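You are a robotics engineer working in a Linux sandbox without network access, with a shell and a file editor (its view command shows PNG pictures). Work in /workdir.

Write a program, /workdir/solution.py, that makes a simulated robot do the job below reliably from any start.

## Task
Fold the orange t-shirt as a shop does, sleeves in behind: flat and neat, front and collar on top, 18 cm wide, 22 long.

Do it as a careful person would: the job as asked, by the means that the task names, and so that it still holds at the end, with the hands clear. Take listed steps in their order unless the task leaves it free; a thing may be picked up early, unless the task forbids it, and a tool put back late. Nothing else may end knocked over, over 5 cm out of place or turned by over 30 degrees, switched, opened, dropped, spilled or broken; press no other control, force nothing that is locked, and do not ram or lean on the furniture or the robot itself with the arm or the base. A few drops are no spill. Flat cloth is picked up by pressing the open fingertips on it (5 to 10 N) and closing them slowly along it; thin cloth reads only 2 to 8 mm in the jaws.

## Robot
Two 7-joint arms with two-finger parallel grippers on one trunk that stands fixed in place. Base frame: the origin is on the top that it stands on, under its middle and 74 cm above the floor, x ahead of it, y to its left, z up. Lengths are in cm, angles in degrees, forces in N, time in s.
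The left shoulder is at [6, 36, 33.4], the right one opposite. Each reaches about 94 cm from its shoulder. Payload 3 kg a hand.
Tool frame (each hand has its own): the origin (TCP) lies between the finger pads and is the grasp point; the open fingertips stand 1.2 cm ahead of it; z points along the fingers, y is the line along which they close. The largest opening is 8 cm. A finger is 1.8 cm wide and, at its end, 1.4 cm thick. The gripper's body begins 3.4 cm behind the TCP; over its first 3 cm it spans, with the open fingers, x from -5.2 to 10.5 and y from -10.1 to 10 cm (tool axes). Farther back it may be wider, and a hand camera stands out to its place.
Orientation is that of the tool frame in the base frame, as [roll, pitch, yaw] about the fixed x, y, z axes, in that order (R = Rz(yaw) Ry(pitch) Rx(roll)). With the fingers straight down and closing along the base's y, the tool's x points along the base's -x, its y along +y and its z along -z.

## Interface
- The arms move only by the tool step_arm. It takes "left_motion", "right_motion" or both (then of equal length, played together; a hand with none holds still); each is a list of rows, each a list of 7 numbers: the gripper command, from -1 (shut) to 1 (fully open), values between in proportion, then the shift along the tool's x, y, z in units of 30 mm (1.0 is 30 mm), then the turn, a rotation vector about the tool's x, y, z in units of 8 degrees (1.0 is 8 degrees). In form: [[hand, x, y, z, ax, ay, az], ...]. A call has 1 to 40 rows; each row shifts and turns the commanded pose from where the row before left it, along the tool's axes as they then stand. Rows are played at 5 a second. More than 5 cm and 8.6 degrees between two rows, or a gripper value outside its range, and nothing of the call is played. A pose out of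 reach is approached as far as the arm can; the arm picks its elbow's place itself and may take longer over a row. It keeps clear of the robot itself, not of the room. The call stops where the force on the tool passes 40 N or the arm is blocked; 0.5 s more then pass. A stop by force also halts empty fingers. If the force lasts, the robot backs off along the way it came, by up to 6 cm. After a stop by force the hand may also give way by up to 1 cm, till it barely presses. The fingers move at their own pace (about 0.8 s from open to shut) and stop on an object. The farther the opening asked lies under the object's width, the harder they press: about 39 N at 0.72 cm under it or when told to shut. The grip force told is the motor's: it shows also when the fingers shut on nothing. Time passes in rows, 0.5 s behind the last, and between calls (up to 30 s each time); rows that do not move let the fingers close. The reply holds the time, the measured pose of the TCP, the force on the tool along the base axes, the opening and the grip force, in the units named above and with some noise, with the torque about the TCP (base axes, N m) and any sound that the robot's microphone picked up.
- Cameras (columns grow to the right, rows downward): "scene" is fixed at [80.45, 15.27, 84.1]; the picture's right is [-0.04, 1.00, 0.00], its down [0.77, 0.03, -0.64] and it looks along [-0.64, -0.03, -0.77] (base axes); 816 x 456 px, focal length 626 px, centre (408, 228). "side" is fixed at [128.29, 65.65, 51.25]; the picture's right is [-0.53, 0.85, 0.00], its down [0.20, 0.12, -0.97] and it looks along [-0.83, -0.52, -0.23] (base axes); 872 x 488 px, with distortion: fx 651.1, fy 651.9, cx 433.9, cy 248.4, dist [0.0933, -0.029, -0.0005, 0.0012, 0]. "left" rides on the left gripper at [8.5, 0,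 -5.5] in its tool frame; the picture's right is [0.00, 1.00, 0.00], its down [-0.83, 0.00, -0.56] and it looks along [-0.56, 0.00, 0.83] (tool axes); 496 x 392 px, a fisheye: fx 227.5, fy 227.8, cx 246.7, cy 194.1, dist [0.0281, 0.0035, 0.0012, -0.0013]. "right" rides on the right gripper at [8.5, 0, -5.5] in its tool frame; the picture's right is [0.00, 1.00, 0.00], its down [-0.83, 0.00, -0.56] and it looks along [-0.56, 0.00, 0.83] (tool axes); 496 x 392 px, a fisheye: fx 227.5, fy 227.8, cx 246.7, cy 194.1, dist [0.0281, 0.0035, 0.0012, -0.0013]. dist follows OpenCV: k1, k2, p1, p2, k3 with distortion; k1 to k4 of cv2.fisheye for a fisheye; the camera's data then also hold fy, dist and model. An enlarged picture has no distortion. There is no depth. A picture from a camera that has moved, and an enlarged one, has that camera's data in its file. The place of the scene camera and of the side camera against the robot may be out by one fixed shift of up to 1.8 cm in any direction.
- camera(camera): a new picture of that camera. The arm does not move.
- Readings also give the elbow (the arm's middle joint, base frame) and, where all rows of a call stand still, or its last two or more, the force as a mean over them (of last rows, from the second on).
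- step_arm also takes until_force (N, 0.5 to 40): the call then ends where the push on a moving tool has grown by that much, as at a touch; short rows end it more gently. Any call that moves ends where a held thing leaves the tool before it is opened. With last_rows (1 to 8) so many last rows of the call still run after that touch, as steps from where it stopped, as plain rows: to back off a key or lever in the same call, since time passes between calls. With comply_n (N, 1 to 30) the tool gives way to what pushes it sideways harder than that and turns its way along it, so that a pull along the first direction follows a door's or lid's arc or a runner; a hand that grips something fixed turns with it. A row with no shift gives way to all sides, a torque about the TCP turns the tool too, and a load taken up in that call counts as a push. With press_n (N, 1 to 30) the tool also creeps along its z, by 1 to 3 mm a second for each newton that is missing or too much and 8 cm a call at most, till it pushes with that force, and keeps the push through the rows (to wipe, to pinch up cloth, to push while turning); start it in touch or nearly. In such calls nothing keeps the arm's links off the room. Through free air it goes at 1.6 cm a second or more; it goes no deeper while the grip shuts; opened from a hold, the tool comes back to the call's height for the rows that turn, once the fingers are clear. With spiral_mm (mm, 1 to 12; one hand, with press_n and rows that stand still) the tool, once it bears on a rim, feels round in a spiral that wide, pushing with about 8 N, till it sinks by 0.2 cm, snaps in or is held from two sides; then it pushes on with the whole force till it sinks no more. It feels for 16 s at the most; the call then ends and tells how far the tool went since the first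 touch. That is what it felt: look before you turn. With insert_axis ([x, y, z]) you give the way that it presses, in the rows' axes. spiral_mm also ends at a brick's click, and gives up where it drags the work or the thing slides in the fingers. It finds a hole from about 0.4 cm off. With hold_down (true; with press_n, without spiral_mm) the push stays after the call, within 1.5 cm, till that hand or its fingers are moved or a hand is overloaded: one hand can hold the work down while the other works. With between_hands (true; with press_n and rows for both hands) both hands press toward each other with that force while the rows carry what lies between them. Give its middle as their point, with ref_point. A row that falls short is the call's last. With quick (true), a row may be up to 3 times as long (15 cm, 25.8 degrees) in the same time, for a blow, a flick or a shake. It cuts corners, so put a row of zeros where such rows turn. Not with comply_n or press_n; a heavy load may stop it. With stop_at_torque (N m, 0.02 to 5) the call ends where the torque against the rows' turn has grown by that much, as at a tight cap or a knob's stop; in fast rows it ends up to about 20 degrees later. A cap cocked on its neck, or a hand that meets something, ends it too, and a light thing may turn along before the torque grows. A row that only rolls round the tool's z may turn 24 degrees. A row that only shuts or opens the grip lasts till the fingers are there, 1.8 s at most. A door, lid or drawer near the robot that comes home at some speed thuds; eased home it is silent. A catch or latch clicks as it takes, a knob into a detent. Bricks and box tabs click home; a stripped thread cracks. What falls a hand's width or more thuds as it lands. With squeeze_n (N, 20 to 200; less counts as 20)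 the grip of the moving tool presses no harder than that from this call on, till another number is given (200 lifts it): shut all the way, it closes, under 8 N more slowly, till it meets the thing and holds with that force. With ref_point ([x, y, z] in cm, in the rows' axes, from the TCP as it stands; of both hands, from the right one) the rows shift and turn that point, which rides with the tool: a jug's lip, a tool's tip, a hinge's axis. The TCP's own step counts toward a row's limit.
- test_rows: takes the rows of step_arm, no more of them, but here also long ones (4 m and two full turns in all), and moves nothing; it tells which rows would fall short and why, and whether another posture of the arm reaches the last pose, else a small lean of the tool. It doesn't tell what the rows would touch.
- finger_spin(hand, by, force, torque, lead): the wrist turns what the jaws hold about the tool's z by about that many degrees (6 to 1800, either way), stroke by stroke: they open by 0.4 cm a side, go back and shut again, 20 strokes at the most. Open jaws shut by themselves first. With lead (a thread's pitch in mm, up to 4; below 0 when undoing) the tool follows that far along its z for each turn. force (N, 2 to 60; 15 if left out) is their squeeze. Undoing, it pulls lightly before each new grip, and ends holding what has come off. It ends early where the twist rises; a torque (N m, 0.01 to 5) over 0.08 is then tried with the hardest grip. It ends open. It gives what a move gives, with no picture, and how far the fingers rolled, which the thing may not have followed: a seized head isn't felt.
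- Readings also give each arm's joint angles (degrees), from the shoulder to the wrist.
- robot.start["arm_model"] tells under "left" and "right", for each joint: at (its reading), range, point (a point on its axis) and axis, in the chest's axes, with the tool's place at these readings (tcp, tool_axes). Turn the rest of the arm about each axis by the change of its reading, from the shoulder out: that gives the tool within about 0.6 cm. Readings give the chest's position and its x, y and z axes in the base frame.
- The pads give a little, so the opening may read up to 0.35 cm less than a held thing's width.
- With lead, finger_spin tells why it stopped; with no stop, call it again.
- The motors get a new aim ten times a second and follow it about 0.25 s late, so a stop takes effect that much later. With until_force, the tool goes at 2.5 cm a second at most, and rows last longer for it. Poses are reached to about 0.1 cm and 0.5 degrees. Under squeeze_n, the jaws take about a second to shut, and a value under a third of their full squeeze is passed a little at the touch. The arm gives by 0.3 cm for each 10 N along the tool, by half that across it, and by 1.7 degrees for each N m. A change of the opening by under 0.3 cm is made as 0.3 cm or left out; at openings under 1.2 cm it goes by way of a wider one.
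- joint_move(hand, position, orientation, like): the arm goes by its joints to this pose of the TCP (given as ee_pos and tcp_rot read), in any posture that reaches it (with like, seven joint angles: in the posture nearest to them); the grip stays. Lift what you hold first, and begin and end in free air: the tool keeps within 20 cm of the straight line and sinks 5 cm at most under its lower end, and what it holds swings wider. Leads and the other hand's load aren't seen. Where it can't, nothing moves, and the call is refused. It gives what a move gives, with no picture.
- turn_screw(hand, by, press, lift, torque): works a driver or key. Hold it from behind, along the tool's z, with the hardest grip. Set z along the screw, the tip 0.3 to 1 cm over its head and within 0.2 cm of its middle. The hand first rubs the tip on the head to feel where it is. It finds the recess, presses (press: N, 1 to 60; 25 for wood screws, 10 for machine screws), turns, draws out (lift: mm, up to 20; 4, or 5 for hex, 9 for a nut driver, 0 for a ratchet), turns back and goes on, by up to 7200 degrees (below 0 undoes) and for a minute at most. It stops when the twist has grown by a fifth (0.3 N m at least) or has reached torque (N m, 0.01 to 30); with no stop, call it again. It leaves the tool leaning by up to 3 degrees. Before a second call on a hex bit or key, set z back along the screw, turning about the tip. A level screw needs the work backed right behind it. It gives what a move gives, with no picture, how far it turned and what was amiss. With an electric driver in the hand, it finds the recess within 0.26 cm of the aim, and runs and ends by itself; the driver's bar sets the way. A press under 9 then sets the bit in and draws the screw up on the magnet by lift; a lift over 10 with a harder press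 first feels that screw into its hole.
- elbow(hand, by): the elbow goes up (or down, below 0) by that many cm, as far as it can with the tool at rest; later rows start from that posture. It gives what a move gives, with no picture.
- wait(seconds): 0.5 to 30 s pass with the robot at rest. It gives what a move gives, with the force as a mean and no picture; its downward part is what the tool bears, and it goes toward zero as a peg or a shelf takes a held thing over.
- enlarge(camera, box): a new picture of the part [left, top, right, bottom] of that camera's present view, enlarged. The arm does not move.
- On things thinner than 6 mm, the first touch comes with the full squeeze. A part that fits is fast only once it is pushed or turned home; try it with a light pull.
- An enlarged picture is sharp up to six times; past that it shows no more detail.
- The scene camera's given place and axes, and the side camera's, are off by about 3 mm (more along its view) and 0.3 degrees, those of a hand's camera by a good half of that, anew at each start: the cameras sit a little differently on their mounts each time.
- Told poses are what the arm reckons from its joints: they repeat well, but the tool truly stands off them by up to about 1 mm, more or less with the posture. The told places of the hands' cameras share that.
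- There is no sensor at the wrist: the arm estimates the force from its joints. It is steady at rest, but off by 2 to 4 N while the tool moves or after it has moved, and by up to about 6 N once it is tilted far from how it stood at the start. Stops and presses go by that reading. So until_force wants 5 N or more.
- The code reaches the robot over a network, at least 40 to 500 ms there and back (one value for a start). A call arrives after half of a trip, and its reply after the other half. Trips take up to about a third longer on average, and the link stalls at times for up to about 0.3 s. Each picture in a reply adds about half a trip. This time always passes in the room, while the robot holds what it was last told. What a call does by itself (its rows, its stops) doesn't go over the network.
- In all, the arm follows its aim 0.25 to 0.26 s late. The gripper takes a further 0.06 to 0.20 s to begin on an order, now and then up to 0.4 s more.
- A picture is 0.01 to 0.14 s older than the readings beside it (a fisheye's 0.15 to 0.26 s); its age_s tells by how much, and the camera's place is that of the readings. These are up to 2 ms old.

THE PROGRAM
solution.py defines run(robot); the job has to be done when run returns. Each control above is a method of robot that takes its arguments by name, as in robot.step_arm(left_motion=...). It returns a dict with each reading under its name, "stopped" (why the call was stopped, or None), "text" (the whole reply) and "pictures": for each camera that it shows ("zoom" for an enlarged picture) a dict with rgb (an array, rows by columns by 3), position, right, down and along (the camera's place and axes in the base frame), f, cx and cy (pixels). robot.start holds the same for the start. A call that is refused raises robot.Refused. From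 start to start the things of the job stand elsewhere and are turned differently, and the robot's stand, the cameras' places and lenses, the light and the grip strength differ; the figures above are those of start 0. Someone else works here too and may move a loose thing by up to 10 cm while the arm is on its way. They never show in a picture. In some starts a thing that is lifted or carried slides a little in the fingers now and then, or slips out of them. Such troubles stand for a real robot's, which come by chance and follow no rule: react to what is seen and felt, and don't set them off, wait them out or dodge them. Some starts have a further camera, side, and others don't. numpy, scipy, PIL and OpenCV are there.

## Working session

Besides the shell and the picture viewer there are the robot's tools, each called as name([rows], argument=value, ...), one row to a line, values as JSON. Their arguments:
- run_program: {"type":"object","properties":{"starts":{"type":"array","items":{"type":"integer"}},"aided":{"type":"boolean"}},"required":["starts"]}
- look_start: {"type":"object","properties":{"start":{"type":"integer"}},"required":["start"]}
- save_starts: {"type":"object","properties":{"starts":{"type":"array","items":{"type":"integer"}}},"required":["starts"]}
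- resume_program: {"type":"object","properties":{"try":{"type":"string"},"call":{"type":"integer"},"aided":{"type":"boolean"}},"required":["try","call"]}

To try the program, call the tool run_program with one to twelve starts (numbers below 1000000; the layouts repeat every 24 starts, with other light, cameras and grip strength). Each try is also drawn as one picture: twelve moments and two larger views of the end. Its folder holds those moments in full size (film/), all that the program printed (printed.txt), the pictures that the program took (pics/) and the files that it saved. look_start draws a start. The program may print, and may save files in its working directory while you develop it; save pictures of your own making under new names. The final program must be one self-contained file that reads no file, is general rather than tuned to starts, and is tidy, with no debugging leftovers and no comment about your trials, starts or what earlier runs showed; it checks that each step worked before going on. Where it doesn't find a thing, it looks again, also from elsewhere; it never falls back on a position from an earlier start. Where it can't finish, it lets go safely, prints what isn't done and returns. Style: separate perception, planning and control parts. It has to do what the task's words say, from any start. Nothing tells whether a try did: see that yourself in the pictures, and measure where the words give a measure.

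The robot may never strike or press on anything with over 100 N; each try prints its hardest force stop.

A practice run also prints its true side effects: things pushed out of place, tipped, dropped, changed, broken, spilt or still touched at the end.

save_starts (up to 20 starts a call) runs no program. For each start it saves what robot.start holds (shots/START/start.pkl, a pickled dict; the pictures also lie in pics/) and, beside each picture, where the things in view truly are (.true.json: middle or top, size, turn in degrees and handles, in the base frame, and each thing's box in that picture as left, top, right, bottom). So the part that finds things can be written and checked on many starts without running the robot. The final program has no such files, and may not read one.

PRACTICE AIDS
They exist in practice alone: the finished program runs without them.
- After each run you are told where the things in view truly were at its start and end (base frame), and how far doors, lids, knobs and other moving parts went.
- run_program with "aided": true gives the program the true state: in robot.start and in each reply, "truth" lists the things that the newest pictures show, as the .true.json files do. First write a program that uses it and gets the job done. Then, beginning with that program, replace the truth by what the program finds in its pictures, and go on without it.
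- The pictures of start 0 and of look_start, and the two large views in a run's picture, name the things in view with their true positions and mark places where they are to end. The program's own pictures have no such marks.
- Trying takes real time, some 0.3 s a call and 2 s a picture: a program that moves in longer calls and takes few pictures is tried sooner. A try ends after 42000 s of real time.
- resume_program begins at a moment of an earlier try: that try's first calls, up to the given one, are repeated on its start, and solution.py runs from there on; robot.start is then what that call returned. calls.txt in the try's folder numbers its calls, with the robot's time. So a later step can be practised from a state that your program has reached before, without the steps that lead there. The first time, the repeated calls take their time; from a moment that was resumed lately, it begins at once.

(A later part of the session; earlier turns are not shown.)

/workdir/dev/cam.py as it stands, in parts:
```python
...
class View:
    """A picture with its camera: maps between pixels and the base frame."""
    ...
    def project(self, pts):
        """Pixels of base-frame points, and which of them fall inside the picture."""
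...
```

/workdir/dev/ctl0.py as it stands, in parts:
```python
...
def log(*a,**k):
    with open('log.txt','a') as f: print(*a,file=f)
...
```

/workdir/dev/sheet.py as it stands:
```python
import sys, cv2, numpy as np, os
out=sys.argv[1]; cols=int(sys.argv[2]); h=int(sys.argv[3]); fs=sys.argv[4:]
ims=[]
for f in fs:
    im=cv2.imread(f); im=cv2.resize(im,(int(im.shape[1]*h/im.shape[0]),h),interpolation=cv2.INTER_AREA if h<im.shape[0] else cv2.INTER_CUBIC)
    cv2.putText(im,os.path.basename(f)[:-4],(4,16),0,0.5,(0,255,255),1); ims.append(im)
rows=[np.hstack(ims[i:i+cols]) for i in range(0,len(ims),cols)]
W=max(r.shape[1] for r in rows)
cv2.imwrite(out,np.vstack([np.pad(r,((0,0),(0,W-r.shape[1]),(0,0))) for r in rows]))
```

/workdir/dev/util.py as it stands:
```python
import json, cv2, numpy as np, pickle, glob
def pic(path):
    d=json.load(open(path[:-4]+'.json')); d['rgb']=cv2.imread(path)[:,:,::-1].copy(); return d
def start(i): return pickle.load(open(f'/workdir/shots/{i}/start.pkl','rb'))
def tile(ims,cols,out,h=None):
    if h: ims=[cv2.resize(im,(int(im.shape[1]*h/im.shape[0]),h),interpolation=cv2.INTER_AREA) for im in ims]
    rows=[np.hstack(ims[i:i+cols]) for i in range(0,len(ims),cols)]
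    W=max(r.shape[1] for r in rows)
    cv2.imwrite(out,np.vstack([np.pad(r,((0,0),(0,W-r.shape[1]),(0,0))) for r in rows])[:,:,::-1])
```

```bash
cd /workdir; grep -v " right want" runs/006_start0/log.txt | grep -E "^t=|refused|SHORT|clock|angles" | sed 's/real=[0-9.]* //; s/stop=None//; s/ w=[0-9.]*//; s/rot_err/re/' | cut -c1-230; echo; grep -E "refused|SHORT|clock|stop=s" runs/006_start22/log.txt | cut -c1-300
```

```text
t=2.7 rows=6 left want=[42. 22. 33.] got=[42.07 22.1  32.96] re=0.3 F=[-0.2, -0.8, -1.8] q=[7.9, -29.0, 12.4, 147.3, 6.6, 61.2, -14.1]  el=[-2.4, 35.4, 65.01]
clock: 7.8
left_joint angles: [-84.6, 62.9, 125.9, 149.8, -46.6, 82.5, -18.8]
right_joint angles: [22.1, -28.3, -0.8, 147.4, -0.1, 61.1, -8.6]
clock: 13.3
left_joint angles: [-84.7, 63.0, 126.1, 149.9, -46.5, 82.5, -18.8]
right_joint angles: [-84.6, 62.9, 126.0, 149.9, -46.4, 82.4, -19.0]
t=17.4 rows=12 left want=[41. 13. 12.] got=[40.95 12.91 12.  ] re=0.1 F=[0.1, 1.3, -0.4] q=[-50.6, 22.7, 77.1, 150.0, -44.0, 32.7, 64.5]  el=[20.99, 41.61, 61.79]
t=23.8 rows=12 left want=[ 9. 15. 12.] got=[20.08 14.09 11.52] re=30.9 F=[0.0, 2.4, -0.7] q=[-0.9, -66.2, 85.9, 173.3, 84.0, 68.7, -53.2] stop=stopped in row 9 (left hand): the arm was blocked (upper arm on something outside); the
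t=27.8 rows=7 left want=[14. 20. 40.] got=[19.95 14.02 11.51] re=31.1 F=[-1.1, -0.6, -1.4] q=[-0.6, -62.7, 84.8, 173.4, 82.5, 65.7, -52.6] stop=stopped in row 1 (left hand): the arm was blocked (upper arm on something outside); th
t=31.5 rows=10 left want=[52. 13. 42.] got=[51.98 12.97 41.91] re=0.4 F=[1.5, -0.3, -1.8] q=[-52.4, -27.6, 66.9, 114.1, 26.1, 78.8, -83.5]  el=[4.8, 22.01, 62.91]
t=37.4 rows=6 left want=[26. 12. 38.] got=[33.89 12.28 39.22] re=6.2 F=[0.0, 0.9, 0.4] q=[70.2, -30.3, -20.8, 136.0, -18.5, 84.6, -33.0]  el=[5.61, 45.69, 64.61]
SHORT
t=43.8 rows=12 left want=[41. 13. 12.] got=[41.07 13.12 11.97] re=0.2 F=[0.2, 0.2, 0.4] q=[58.0, 3.6, -24.2, 152.9, 3.0, 23.8, 31.1]  el=[13.91, 29.71, 64.49]
t=51.6 rows=12 left want=[ 9. 15. 12.] got=[20.9  14.63 11.53] re=33.0 F=[-0.9, 0.9, -0.9] q=[-1.7, -67.0, 86.7, 173.6, 84.2, 67.9, -51.9] stop=stopped in row 9 (left hand): the arm was blocked; the commanded pose is now the measu
t=53.4 rows=7 left want=[14. 20. 40.] got=[20.72 14.59 11.43] re=33.1 F=[-0.9, 0.8, -3.3] q=[-1.8, -66.3, 86.5, 173.6, 84.2, 67.8, -51.9] stop=stopped in row 1 (left hand): the arm was blocked (upper arm on something outside); the
t=56.7 rows=10 left want=[52. 13. 42.] got=[20.88 14.62 11.46] re=33.0 F=[0.0, 0.1, -2.2] q=[-2.2, -66.9, 86.8, 173.4, 84.3, 68.2, -52.2] stop=stopped in row 1 (left hand): the arm was blocked; the commanded pose is now the measur
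t=59.5 rows=7 left want=[26. 12. 38.] got=[20.97 14.54 12.44] re=37.1 F=[-0.9, 0.0, 0.6] q=[-1.1, -64.3, 83.0, 173.4, 79.6, 66.2, -52.0] stop=stopped in row 2 (left hand): the arm was blocked (upper arm on something outside); the 
t=60.9 rows=4 left want=[30.  8. 14.] got=[22.37 13.51 12.69] re=27.1 F=[-0.7, 1.0, -0.6] q=[-5.9, -62.4, 83.2, 170.5, 78.2, 64.8, -58.2] stop=stopped in row 2 (left hand): the arm was blocked (arm near the other arm); the command
t=65.3 rows=4 left want=[30.  7. 14.] got=[29.87  7.   14.  ] re=0.2 F=[0.0, -0.8, 0.3] q=[-9.1, -13.0, 65.0, 159.6, 25.4, 28.4, -57.5]  el=[3.5, 27.98, 65.01]
t=67.0 rows=1 left want=[30.  6. 14.] got=[29.86  5.99 14.  ] re=0.2 F=[0.1, 0.7, -0.5] q=[0.2, -8.4, 54.5, 158.8, 15.3, 27.1, -49.4]  el=[6.1, 29.3, 65.4]
t=68.5 rows=1 left want=[30.   5.5 14. ] got=[29.81  5.54 13.97] re=0.2 F=[0.9, 1.4, -1.3] q=[6.8, -6.7, 47.4, 158.4, 11.1, 26.7, -46.0]  el=[7.09, 29.68, 65.4]
t=70.8 rows=1 left want=[30.  5. 14.] got=[29.94  4.99 13.97] re=0.1 F=[0.0, -0.6, -1.8] q=[17.8, -4.8, 35.7, 157.7, 6.5, 26.5, -42.4]  el=[8.3, 30.19, 65.49]
t=72.8 rows=4 left want=[16.  7. 14.] got=[15.91  7.07 14.01] re=0.1 F=[-0.5, -0.1, -1.2] q=[39.6, -21.6, 40.4, 171.7, 30.2, 28.4, -39.2]  el=[-1.9, 35.61, 65.1]
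t=74.0 rows=1 left want=[13.  7. 14.] got=[12.91  7.05 14.  ] re=0.0 F=[1.1, -0.6, -1.2] q=[44.5, -23.7, 42.4, 172.8, 33.5, 29.4, -35.6]  el=[-3.0, 37.0, 64.81]
t=75.2 rows=1 left want=[11.  7. 14.] got=[10.91  7.06 13.99] re=0.1 F=[1.3, 1.1, 0.5] q=[47.7, -24.9, 43.8, 173.3, 35.6, 30.1, -33.2]  el=[-3.51, 38.0, 64.61]
t=76.4 rows=1 left want=[ 9.  7. 14.] got=[ 8.92  7.06 13.98] re=0.1 F=[1.2, 0.1, -0.6] q=[50.7, -25.9, 45.3, 173.7, 37.5, 30.7, -30.5]  el=[-3.98, 38.91, 64.42]
t=79.3 rows=6 left want=[30. 16. 14.] got=[29.84 15.92 13.94] re=0.2 F=[0.1, 3.0, 0.4] q=[-5.8, -25.5, 57.6, 169.3, 42.6, 32.6, -78.8]  el=[-2.9, 28.12, 63.81]
SHORT
t=82.7 rows=12 left want=[30. 16. 14.] got=[29.99 16.05 14.08] re=0.5 F=[-1.1, 0.8, -0.5] q=[-16.9, -36.5, 71.5, 167.5, 57.6, 41.8, 1.4]  el=[-7.7, 23.7, 60.42]
t=85.1 rows=1 left want=[30. 12. 14.] got=[30.03 12.13 14.11] re=0.2 F=[1.3, 0.3, -0.8] q=[-12.6, -25.3, 68.0, 164.4, 45.0, 34.1, 14.0]  el=[-2.81, 26.2, 63.31]
t=86.8 rows=1 left want=[30. 11. 14.] got=[30.05 11.04 14.11] re=0.3 F=[-0.9, 0.2, -1.0] q=[-3.7, -18.0, 57.4, 164.4, 31.9, 29.3, 24.2]  el=[0.9, 28.7, 64.8]
t=88.3 rows=1 left want=[30.  10.5 14. ] got=[30.06 10.63 14.12] re=0.2 F=[-1.2, 0.3, -0.8] q=[1.0, -15.6, 51.9, 164.3, 26.6, 28.0, 28.2]  el=[2.29, 29.6, 65.2]
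t=89.9 rows=1 left want=[30. 10. 14.] got=[30.08 10.26 14.05] re=1.1 F=[-0.9, 7.5, -0.7] q=[7.1, -13.5, 45.1, 164.5, 23.6, 26.1, 30.4]  el=[3.59, 30.4, 65.49]
t=92.1 rows=6 left want=[30. 16. 14.] got=[30.04 16.08 14.11] re=0.2 F=[0.9, -0.7, -1.7] q=[16.1, -18.8, 29.7, 171.3, 21.3, 26.8, -19.8]  el=[1.6, 33.0, 65.6]
t=94.2 rows=3 left want=[22. 22. 13.] got=[26.08 19.17 13.56] re=0.4 F=[-1.3, -1.4, -0.8] q=[-15.0, -70.0, 81.7, 173.7, 79.6, 71.2, -53.2]  el=[-20.2, 20.51, 45.31]
SHORT
t=96.5 rows=6 left want=[32. 16. 30.] got=[31.97 15.94 30.08] re=0.4 F=[-1.3, -0.2, -0.6] q=[-23.6, -66.1, 53.8, 155.1, 48.2, 81.7, -94.0]  el=[-16.0, 19.09, 50.59]
t=98.5 rows=3 left want=[32.  0. 62.] got=[31.76 -0.08 61.96] re=0.3 F=[-0.9, 1.6, -1.4] q=[-35.7, -40.9, 52.0, 89.3, 34.1, 114.0, -66.1]  el=[-3.91, 20.88, 60.61]
t=100.9 rows=6 left want=[32. 25. 14.] got=[31.95 24.94 14.13] re=0.3 F=[-0.4, -0.3, -0.8] q=[-28.8, -45.9, 71.1, 172.0, 64.5, 48.7, -109.0]  el=[-8.49, 19.08, 57.29]

clock: 4.9
clock: 9.3
SHORT
SHORT
SHORT
SHORT
SHORT
SHORT
SHORT
SHORT
SHORT
```

```bash
cd /workdir
grep -E "^t=" runs/006_start22/log.txt | head -26 | sed 's/real=[0-9.]* //; s/stop=None//; s/ w=[0-9.]*//; s/rot_err/re/; s/F=\[[^]]*\] //; s/, /,/g' | cut -c1-200; grep -E " right want" runs/006_start0/log.txt | sed -n '2,8p;16,22p' | sed 's/real=[0-9.]* //; s/stop=.*//; s/ w=[0-9.]*//; s/rot_err/re/; s/F=\[[^]]*\] //; s/, /,/g' | cut -c1-200
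cat > tmp/tilt.py <<'EOF'
import numpy as np
def planar(r,z,t):
    t=np.radians(t); d=np.array([-np.sin(t),-np.cos(t)]); n=np.array([np.cos(t),-np.sin(t)])
    w=np.array([r,z-33.4])-20.7*d-8.8*n
    a=np.hypot(31.6,8.25); b=np.hypot(38.4,8.25); D=np.linalg.norm(w)
    if D>a+b-.5: return None
    g=np.arccos((a*a+b*b-D*D)/(2*a*b)); q4=180-np.degrees(g)+np.degrees(np.arctan2(8.25,31.6)+np.arctan2(8.25,38.4))
    q2=np.degrees(np.arctan2(w[0],w[1])-np.arccos((a*a+D*D-b*b)/(2*a*D))-np.arctan2(8.25,31.6))
    return q2,q4,180-q4-q2+np.degrees(t)
print('min tilt for q4<=166,q6>=12,q2>=-55; rows z, cols r')
rs=range(20,52,2); print('    ',' '.join(f'{r:3d}' for r in rs))
for z in (1.4,6,12,20,30,40,50,60):
    o=[]
    for r in rs:
        ts=[t for t in range(-40,80) if (q:=planar(r,z,t)) and q[1]<=166 and q[2]>=12 and q[0]>=-55]
        o.append(f'{ts[0]:3d}' if ts else '  -')
    print(f'{z:4.0f}',' '.join(o))
print(planar(46.9,26.2,0))
EOF
python3 tmp/tilt.py 2>/dev/null
```

```text
t=2.0 rows=7 left want=[42. 22. 33.] got=[41.97 21.9  33.  ] re=0.4 q=[-4.3,-31.1,24.0,147.1,13.3,62.3,-19.6]  el=[-3.61,31.91,64.41]
t=2.0 rows=7 right want=[ 42. -22.  33.] got=[ 41.94 -22.06  32.97] re=0.4 q=[0.3,-30.3,19.3,147.4,11.3,61.7,-18.4]  el=[-3.2,-33.31,64.61]
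t=12.3 rows=12 left want=[41. 13. 12.] got=[40.88 13.04 12.03] re=0.1 q=[-27.6,6.2,58.6,152.8,-12.7,24.5,42.5]  el=[16.12,33.31,64.42]
t=12.3 rows=12 right want=[ 41. -13.  12.] got=[ 41.06 -12.98  11.97] re=0.3 q=[-50.1,22.1,76.7,149.9,-43.6,32.6,64.4]  el=[20.92,-41.28,62.0]
t=15.9 rows=12 left want=[ 9. 15. 12.] got=[20.25 14.29 12.08] re=31.5 q=[0.2,-80.8,89.1,173.7,88.3,81.2,-52.0]  el=[-25.2,27.8,38.61]
t=15.9 rows=12 right want=[  9. -15.  12.] got=[ 20.26 -14.28  11.92] re=31.4 q=[0.3,-74.8,88.0,173.6,86.0,75.0,-51.5]  el=[-24.48,-27.92,42.0]
t=17.1 rows=7 left want=[14. 20. 40.] got=[20.12 14.34 13.06] re=30.4 q=[0.3,-92.2,89.4,173.6,89.5,92.8,-53.0]  el=[-25.59,27.9,32.3]
t=17.1 rows=7 right want=[ 14. -20.  40.] got=[ 20.17 -14.4   12.95] re=30.2 q=[0.7,-87.9,88.8,173.8,88.3,88.0,-52.9]  el=[-25.71,-28.18,34.7]
t=18.2 rows=10 left want=[52. 13. 42.] got=[29.7  13.98 21.83] re=21.1 q=[-23.8,-74.4,69.6,160.6,65.8,82.0,-74.4]  el=[-18.0,16.99,44.68]
t=18.2 rows=10 right want=[ 52. -13.  42.] got=[ 29.05 -14.04  20.97] re=21.7 q=[-23.4,-78.0,71.5,161.6,68.7,84.4,-74.2]  el=[-18.81,-16.8,42.5]
t=22.8 rows=4 left want=[26. 12. 38.] got=[26.66 12.31 34.82] re=5.6 q=[66.1,-34.9,-10.3,147.0,-13.8,82.1,-23.8]  el=[2.69,47.0,64.0]
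t=22.8 rows=4 right want=[ 26. -12.  38.] got=[ 25.99 -11.96  37.95] re=0.2 q=[-7.7,-57.3,49.2,141.0,21.1,92.7,-68.8]  el=[-16.58,-26.61,55.02]
t=26.3 rows=12 left want=[41. 13. 12.] got=[41.06 13.1  12.  ] re=0.4 q=[49.6,3.3,-16.0,152.9,1.9,24.1,32.3]  el=[14.11,30.01,64.5]
t=26.3 rows=12 right want=[ 41. -13.  12.] got=[ 40.87 -13.14  12.  ] re=0.7 q=[-55.6,-49.5,96.7,146.9,69.0,53.8,-12.5]  el=[-1.21,-10.99,53.19]
t=30.3 rows=12 left want=[ 9. 15. 12.] got=[20.25 14.31 11.91] re=31.7 q=[0.6,-76.7,88.6,173.8,86.9,76.7,-51.3]  el=[-24.79,28.1,40.91]
t=30.3 rows=12 right want=[  9. -15.  12.] got=[ 20.1  -14.36  12.04] re=31.7 q=[0.7,-81.9,89.5,173.8,88.4,82.1,-51.3]  el=[-25.4,-28.08,37.9]
t=31.5 rows=7 left want=[14. 20. 40.] got=[20.19 14.37 12.93] re=30.8 q=[0.4,-87.8,88.6,173.6,88.0,88.2,-52.4]  el=[-25.6,27.99,34.78]
t=31.5 rows=7 right want=[ 14. -20.  40.] got=[ 19.99 -14.41  13.06] re=30.4 q=[0.6,-98.8,91.2,173.6,91.6,99.2,-52.6]  el=[-25.29,-28.09,28.4]
t=33.5 rows=10 left want=[52. 13. 42.] got=[28.38 13.99 20.49] re=22.7 q=[-21.8,-79.0,72.2,162.5,69.5,84.8,-72.4]  el=[-19.4,17.31,41.9]
t=33.5 rows=10 right want=[ 52. -13.  42.] got=[ 29.55 -14.    21.64] re=21.7 q=[-26.0,-80.9,71.1,160.3,69.1,87.9,-75.8]  el=[-18.2,-15.49,41.0]
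t=38.2 rows=4 left want=[26. 12. 38.] got=[26.41 12.43 34.56] re=6.0 q=[62.1,-35.0,-6.6,147.8,-12.2,81.2,-24.9]  el=[1.48,46.49,64.0]
t=38.2 rows=4 right want=[ 26. -12.  38.] got=[ 26.04 -11.96  38.06] re=0.1 q=[-8.3,-57.7,49.4,140.8,21.4,93.1,-69.6]  el=[-16.7,-26.31,54.83]
t=40.0 rows=6 left want=[30.  8. 14.] got=[29.97  7.98 14.05] re=0.5 q=[65.7,-7.8,-17.4,161.6,-4.8,26.2,-37.5]  el=[9.7,33.8,65.8]
t=40.0 rows=6 right want=[30. -8. 14.] got=[29.88 -8.17 14.03] re=0.4 q=[-22.9,-31.9,82.4,158.1,53.3,40.5,-77.7]  el=[-5.3,-22.32,60.78]
t=41.5 rows=1 left want=[30.  7. 14.] got=[29.88  6.96 14.01] re=0.4 q=[66.3,-6.6,-16.8,160.5,-3.9,26.1,-37.0]  el=[9.9,33.09,65.7]
t=41.5 rows=1 right want=[30. -7. 14.] got=[30.   -7.16 13.99] re=0.3 q=[-24.4,-31.3,84.2,156.7,52.8,40.1,-76.7]  el=[-4.89,-22.0,60.8]
t=17.4 rows=12 right want=[ 41. -13.  12.] got=[ 41.04 -13.07  12.11] re=0.3 q=[-51.3,22.7,77.7,150.0,-44.5,33.0,64.8] 
t=23.8 rows=12 right want=[  9. -15.  12.] got=[ 20.51 -14.39  11.95] re=32.6 q=[0.7,-65.8,85.1,174.0,82.5,66.2,-50.1] 
t=27.8 rows=7 right want=[ 14. -20.  40.] got=[ 21.76 -14.44  12.01] re=32.9 q=[-3.4,-64.7,85.2,172.8,82.0,65.3,-52.6] 
t=31.5 rows=10 right want=[ 52. -13.  42.] got=[ 51.93 -12.94  42.01] re=0.2 q=[-59.6,-36.9,69.0,113.2,34.5,83.4,-89.7] 
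t=37.4 rows=6 right want=[ 26. -12.  38.] got=[ 30.36 -12.09  38.65] re=3.4 q=[-20.8,-59.7,52.5,137.6,27.0,92.3,-78.9] 
t=43.8 rows=12 right want=[ 41. -13.  12.] got=[ 41.02 -13.1   12.03] re=0.5 q=[-55.1,-54.6,96.0,146.6,73.2,57.8,-14.5] 
t=51.6 rows=12 right want=[  9. -15.  12.] got=[ 20.55 -14.27  11.99] re=32.4 q=[0.7,-63.5,84.4,173.9,81.6,63.9,-50.2] 
t=70.8 rows=1 right want=[30. -5. 14.] got=[29.06 -5.98 13.93] re=3.7 q=[-6.5,-11.5,63.7,159.3,22.3,28.0,-49.6] 
t=72.8 rows=4 right want=[16. -7. 14.] got=[14.95 -7.03 13.84] re=3.8 q=[26.4,-28.3,59.8,170.4,47.0,34.2,-44.9] 
t=74.0 rows=1 right want=[13. -7. 14.] got=[11.97 -6.83 13.89] re=3.8 q=[31.8,-30.6,61.0,171.0,49.6,35.7,-40.7] 
t=75.2 rows=1 right want=[11. -7. 14.] got=[ 9.97 -6.76 13.85] re=3.8 q=[34.5,-32.4,63.0,171.2,52.1,37.2,-38.6] 
t=76.4 rows=1 right want=[ 9. -7. 14.] got=[ 8.04 -6.55 13.93] re=3.8 q=[37.5,-33.5,64.0,171.0,53.2,38.3,-35.4] 
t=79.3 rows=6 right want=[ 30. -16.  14.] got=[ 28.37 -16.97  13.89] re=3.8 q=[-10.9,-37.0,67.7,170.7,57.4,41.5,-84.0] 
t=82.7 rows=12 right want=[ 30. -16.  14.] got=[ 29.98 -15.94  13.99] re=0.3 q=[-22.1,-47.1,78.3,166.1,66.8,51.2,-4.4] 
min tilt for q4<=166,q6>=12,q2>=-55; rows z, cols r
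      20  22  24  26  28  30  32  34  36  38  40  42  44  46  48  50
   1  33  29  24  18  13  11  10   9   7   6   5   3   2   1  -1  -2
   6  37  32  27  22  17  11   6   3   2   1   0  -1  -2  -3  -4  -5
  12  38  33  28  23  18  13   8   2  -4  -6  -7  -7  -8  -9 -10 -11
  20  35  29  24  19  14   9   4  -1  -6 -11 -17 -18 -18 -18 -18 -19
  30  18  13   9   4   0  -4  -8 -12 -16 -20 -25 -30 -31 -30 -30 -30
  40  18  13   8   3  -3  -8 -15 -22 -31 -36 -40 -40 -40 -40 -40 -40
  50  12   8   3  -2  -7 -12 -18 -24 -30 -39 -40 -40 -40 -40 -40 -40
  60   0  -4  -8 -13 -17 -22 -27 -32 -38 -40 -40 -40 -40 -40 -40 -40
(np.float64(-8.131719049152823), np.float64(139.10327248910465), np.float64(49.02844656004817))
```

```bash
cd /workdir; cat > tmp/col.py <<'EOF'
import sys; sys.path.insert(0,'/workdir/dev')
from cam import *; from util import *
fs=['runs/003_start0/pics/003_zoom.png','runs/004_start4/pics/013_zoom.png','runs/005_start17/pics/022_left.png']+[sorted(glob.glob(f'runs/005_start{i}/pics/*_left.png'))[-1] for i in (11,22,19)]
ims=[]
for f in fs:
    rgb=pic(f)['rgb']; g=cv2.GaussianBlur(rgb.astype(np.float32),(0,0),1)+4
    a=np.log(g[...,0]/g[...,1]); b=np.log(g[...,1]/g[...,2])
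    cm=lambda v:cv2.applyColorMap(np.clip(v*255,0,255).astype(np.uint8),cv2.COLORMAP_TURBO)[:,:,::-1]
    ims+=[rgb,cm((a+.2)/1.0),cm(b/1.2),cm((a+b)/1.8)]
tile(ims,4,'tmp/s.jpg',210)
EOF
python3 tmp/col.py
```

```text
(no output)
```

View /workdir/tmp/s.jpg

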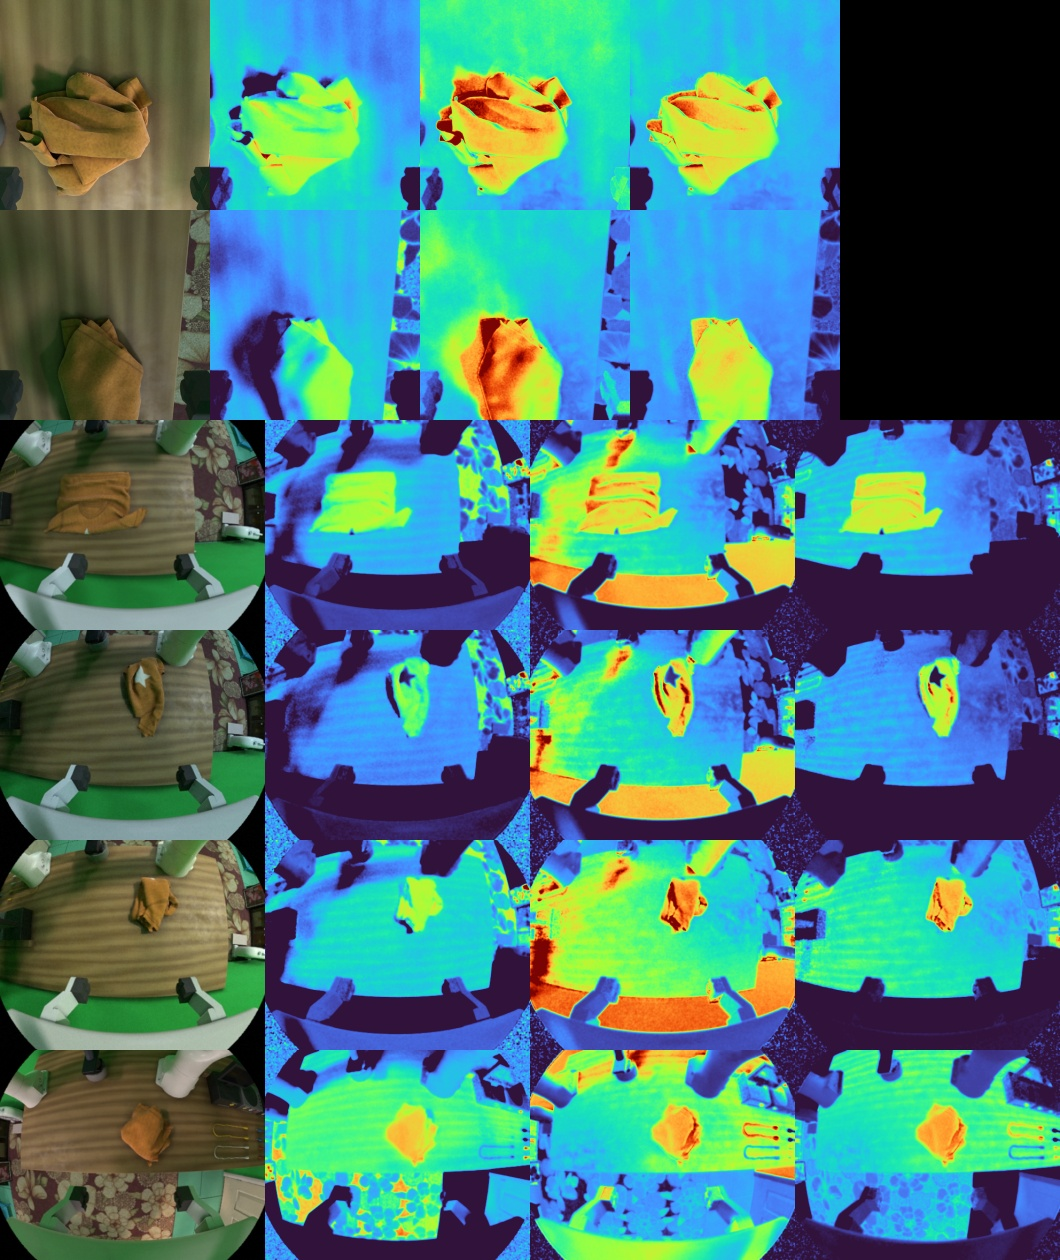

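```bash
cd /workdir
mkdir -p src; cat > src/a_base.py <<'EOF'
"""Fold a crumpled t-shirt the way a shop does, with two arms."""
import itertools
from dataclasses import dataclass, field

import cv2
import numpy as np
from scipy import ndimage
from scipy.optimize import minimize
from scipy.spatial.transform import Rotation as Rot

SIDES = ("left", "right")
SIGN = {"left": 1.0, "right": -1.0}
OTHER = {"left": "right", "right": "left"}
UP = np.array([0.0, 0.0, 1.0])


class Trouble(Exception):
    """A step could not be planned, or did not go as planned."""


def norm(v):
    return np.linalg.norm(v, axis=-1)


def unit(v):
    v = np.asarray(v, float)
    return v / (norm(v)[..., None] + 1e-12)


def at(xy, z):
    return np.array([xy[0], xy[1], z], float)


def bearing(v):
    return float(np.degrees(np.arctan2(v[1], v[0])))


def toward(degrees):
    a = np.radians(degrees)
    return np.stack([np.cos(a), np.sin(a)], -1)


def left_of(v):
    v = np.asarray(v, float)
    return np.stack([-v[..., 1], v[..., 0]], -1)


def wrap(degrees, period=360.0):
    return (degrees + period / 2) % period - period / 2


def turn(rotvec):
    v = np.asarray(rotvec, float)
    return Rot.from_rotvec(v.reshape(-1, 3)).as_matrix().reshape(*v.shape, 3)


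def turn_between(start, end):
    """Rotation vectors, in base axes, that take the orientations `start` to `end`."""
    m = end @ np.swapaxes(start, -1, -2)
    return Rot.from_matrix(m.reshape(-1, 3, 3)).as_rotvec().reshape(m.shape[:-1])


EOF
sed -n '4,$p' dev/cam.py > src/b_view.py; printf '\n\n' >> src/b_view.py
cat > src/e_arm.py <<'EOF'
class Arm:
    """Kinematics and bulk of one arm. All methods work on many postures at once."""

    HAND = np.array([[0, -7.5, -6, 2.8], [0, 7.5, -6, 2.8], [0, -7.5, -8.5, 2.8], [0, 7.5, -8.5, 2.8],
                     [0, -3.2, -7, 3.4], [0, 3.2, -7, 3.4], [-3.4, 0, -6.5, 2.0], [8.8, 0, -6, 2.0],
                     [5, 0, -8.5, 1.5], [0, 0, -14, 4.8], [0, 0, -20, 4.6], [0, 0, -26, 4.8]])
    RADII = np.r_[HAND[:, 3], 6.0, 5.5, 5.5, 6.5, 6.5, 10.0, 8.0]

    def __init__(self, model, chest):
        self.start = np.radians(model["at"])
        self.limits = np.radians(model["range"])
        self.points = np.array(model["point"]) + chest
        self.axes = unit(model["axis"])
        self.skew = [np.cross(np.eye(3), a) for a in self.axes]
        self.tcp = np.array(model["tcp"]) + chest
        self.tool = Rot.from_matrix(np.array(model["tool_axes"]).T).as_matrix()
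        self.base = self.points[0, :2]

    def forward(self, q):
        """TCP, tool orientation, and a point and the direction of each joint axis."""
        rot, shift, points, axes = np.tile(np.eye(3), (len(q), 1, 1)), 0.0, [], []
        for axis, skew, point, angle in zip(self.axes, self.skew, self.points, (q - self.start).T[..., None, None]):
            points.append(rot @ point + shift)
            axes.append(rot @ axis)
            rot = rot @ (np.eye(3) + np.sin(angle) * skew + (1 - np.cos(angle)) * (skew @ skew))
            shift = points[-1] - rot @ point
        return rot @ self.tcp + shift, rot @ self.tool, np.stack(points, 1), np.stack(axes, 1)

    def follow(self, q, pos, rot):
        """One step of least joint motion toward the poses, which is how the arm picks its posture."""
        tcp, tool, points, axes = self.forward(q)
        jac = np.concatenate([np.cross(axes, tcp[:, None] - points) / 100, axes], -1)
        twist = np.cross(tool, rot, axis=1).sum(-1) / 2
        error = np.concatenate([(pos - tcp) / 100, twist], -1)[..., None]
        step = (jac @ np.linalg.solve(np.swapaxes(jac, 1, 2) @ jac + 2e-5 * np.eye(6), error))[..., 0]
        return np.clip(q + step, *self.limits.T)

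    def spheres(self, q):
        """TCP and the centres of the spheres that cover hand, forearm and upper arm."""
        tcp, tool, points, axes = self.forward(q)
        hand = tcp[:, None] + self.HAND[:, :3] @ np.swapaxes(tool, 1, 2)
        shoulder, elbow, wrist, aside = points[:, 1], points[:, 3], points[:, 5], axes[:, 5]
        back = axes[:, 4] * np.sign(((elbow - wrist) * axes[:, 4]).sum(-1, keepdims=True))
        links = [wrist, wrist + 7.5 * aside, wrist + 7 * aside + 10 * back, wrist + 3 * aside + 19 * back,
                 wrist + 29 * back, elbow, (shoulder + points[:, 2]) / 2]
        return tcp, np.concatenate([hand, np.stack(links, 1)], 1)


EOF
cat > tmp/sph.py <<'EOF'
import sys; sys.path.insert(0,'/workdir/dev')
from util import *
exec(''.join(open(f).read() for f in sorted(glob.glob('src/*.py'))))
ims=[]
for i,c in [(0,'side'),(22,'side'),(1,'side'),(4,'scene')]:
    st=start(i); v=View(st['pictures'][c]); im=v.rgb.copy()
    for s in SIDES:
        a=Arm(st['arm_model'][s],np.array(st['chest position']))
        C=a.spheres(a.start[None])[1][0]
        for p,r in zip(C,a.RADII):
            px,_=v.project(p); cv2.circle(im,tuple(px.astype(int)),int(r*v.focal[0]/((p-v.pos)@v.axes[2])),(255,0,0),1)
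    ims.append(im)
tile(ims,2,'tmp/s.jpg',420)
EOF
python3 tmp/sph.py
```

```text
(no output)
```

View /workdir/tmp/s.jpg

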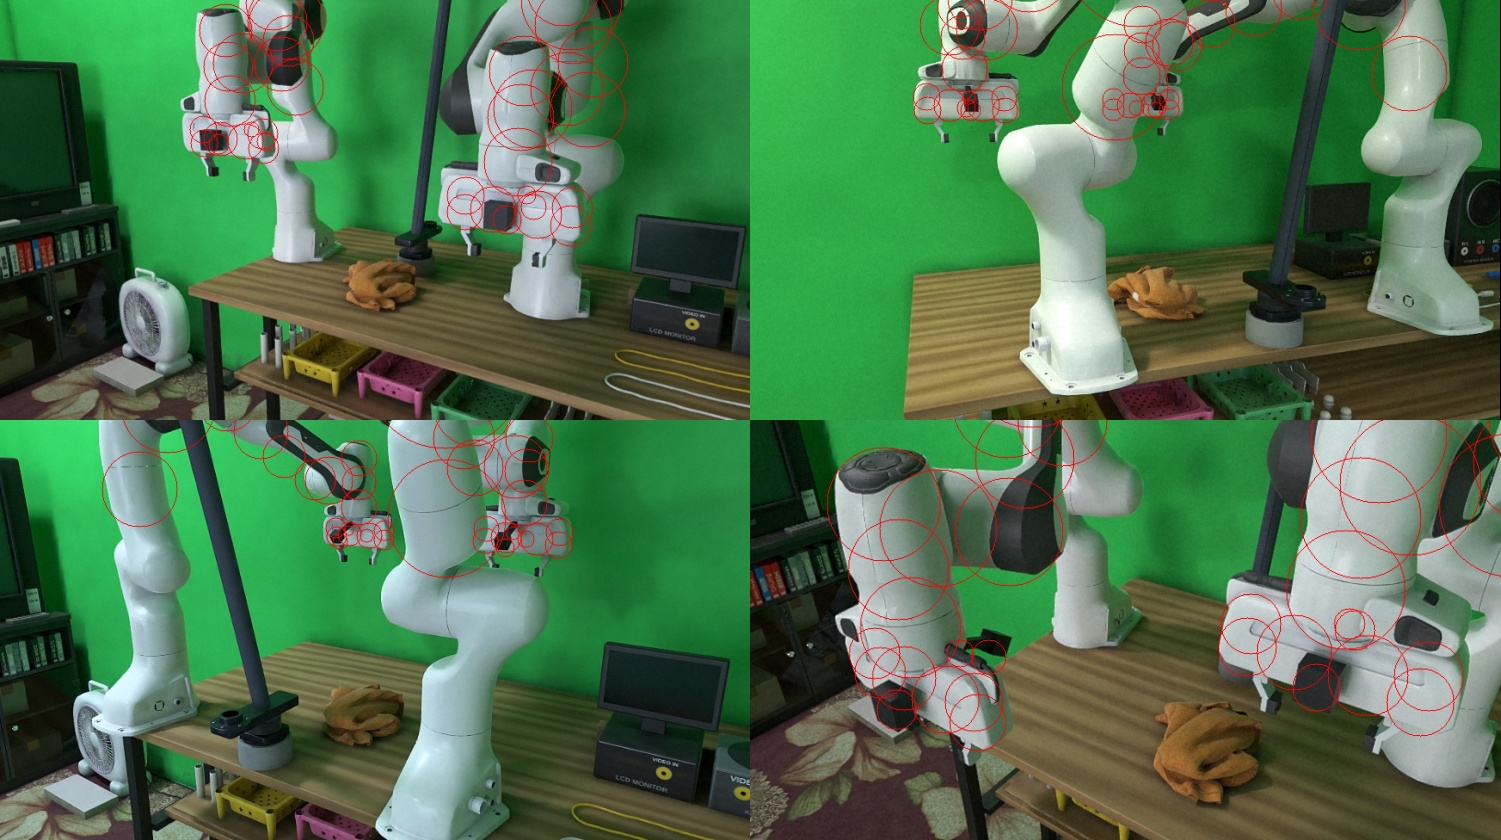

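```bash
cd /workdir; python3 - <<'EOF'
s=open('src/e_arm.py').read()
s=s.replace("[5, 0, -8.5, 1.5], [0, 0, -14, 4.8], [0, 0, -20, 4.6], [0, 0, -26, 4.8]])","[5, 0, -8.5, 1.5], [-4.3, 4.3, -14, 2.7], [0, 0, -14, 4.6], [0, 0, -20, 4.8], [0, 0, -26, 5.0]])")
s=s.replace("def __init__(self, model, chest):\n","def __init__(self, side, model, chest):\n        self.sign = SIGN[side]\n")
s=s.replace("self.HAND[:, :3] @ np","(self.HAND[:, :3] * [1, self.sign, 1]) @ np").replace("points[:, 5], axes[:, 5]\n","points[:, 5], -self.sign * axes[:, 5]\n")
open('src/e_arm.py','w').write(s)
EOF
cat > tmp/fitq.py <<'EOF'
import sys,re; sys.path.insert(0,'/workdir/dev')
from util import *
exec(''.join(open(f).read() for f in ['src/a_base.py','src/e_arm.py']))
np.set_printoptions(suppress=True,linewidth=200)
T=[]
for f in glob.glob('runs/00[56]_start*/log.txt'):
    i=int(re.search(r'start(\d+)',f)[1]); st=start(i%24); last={}
    for l in open(f):
        if l.startswith('clock'): last={}
        m=re.match(r't=.* rows=(\d+) (\w+) want.* q=(\[.*?\]) stop=(\w+)',l)
        if not m: continue
        s=m[2]; q=np.radians(eval(m[3]))
        if s in last and m[4]=='None' and max(q[3],last[s][3])<np.radians(171) and abs(q-last[s]).max()>.2 and abs(q[3]-last[s][3])>0:
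            T.append((Arm(s,st['arm_model'][s],np.array(st['chest position'])),last[s],q,int(m[1]),f[5:16]+s))
        last[s]=q
def sim(a,q0,q1,n,k,home):
    p,R,_,_=a.forward(np.array([q0,q1])); rv=turn_between(R[0],R[1]); q=q0[None]; n=max(2*n,4)
    for i in range(n+2):
        t=min(1,(i+1)/n); q=q+k*(home(a)-q)*(i<n)
        q=a.follow(q,(p[0]+(p[1]-p[0])*t)[None],(turn(rv*t)@R[0])[None])
    return q[0]
def el(a,q): return a.forward(q[None])[2][0,3]
print(len(T))
for name,k,h in [('none',0,lambda a:a.start),('start',.01,lambda a:a.start),('start',.03,lambda a:a.start),('mid',.01,lambda a:a.limits.mean(1)),('mid',.03,lambda a:a.limits.mean(1))]:
    e=np.array([norm(el(a,sim(a,q0,q1,n,k,h))-el(a,q1)) for a,q0,q1,n,_ in T]); print(name,k,np.percentile(e,[50,75,90,97]).round(1))
for a,q0,q1,n,f in T:
    q=sim(a,q0,q1,n,0,lambda a:a.start)
    if norm(el(a,q)-el(a,q1))>4: print(f,np.degrees(q0).round(),np.degrees(q1).round(),np.degrees(q).round())
EOF
python3 tmp/fitq.py
```

```text
103
none 0 [ 0.1  0.3  3.4 24.4]
start 0.01 [ 0.1  1.8  5.9 21.6]
start 0.03 [ 0.3  3.5 11.5 30. ]
mid 0.01 [ 0.3  1.5  4.2 22. ]
mid 0.03 [ 0.7  3.6  9.8 22.7]
006_start0/left [-52. -28.  67. 114.  26.  79. -84.] [ 70. -30. -21. 136. -18.  85. -33.] [-26. -56.  53. 135.  28.  90. -81.]
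006_start0/right [-60. -37.  69. 113.  34.  83. -90.] [-21. -60.  53. 138.  27.  92. -79.] [-27. -66.  54. 137.  32.  96. -85.]
006_start0/right [-21. -60.  53. 138.  27.  92. -79.] [-55. -55.  96. 147.  73.  58. -15.] [-54. -63.  95. 146.  78.  65. -16.]
006_start0/left [ -6. -62.  83. 170.  78.  65. -58.] [ -9. -13.  65. 160.  25.  28. -58.] [-28. -57.  88. 154.  73.  62. -88.]
006_start0/right [ -3. -45.  76. 171.  67.  48. -54.] [ -4. -14.  60. 162.  27.  28. -54.] [-22. -35.  83. 158.  57.  43. -75.]
006_start0/left [-17. -36.  72. 168.  58.  42.   1.] [-13. -25.  68. 164.  45.  34.  14.] [-20. -35.  77. 163.  57.  42.   6.]
006_start22left [-24. -74.  70. 161.  66.  82. -74.] [ 66. -35. -10. 147. -14.  82. -24.] [-22. -75.  56. 144.  37.  98. -81.]
006_start22right [-23. -78.  72. 162.  69.  84. -74.] [ -8. -57.  49. 141.  21.  93. -69.] [-24. -76.  54. 139.  33. 103. -85.]
006_start22left [-22. -79.  72. 162.  70.  85. -72.] [ 62. -35.  -7. 148. -12.  81. -25.] [-23. -77.  56. 144.  39. 100. -82.]
006_start22right [-26. -81.  71. 160.  69.  88. -76.] [ -8. -58.  49. 141.  21.  93. -70.] [-26. -78.  55. 139.  34. 104. -87.]
```

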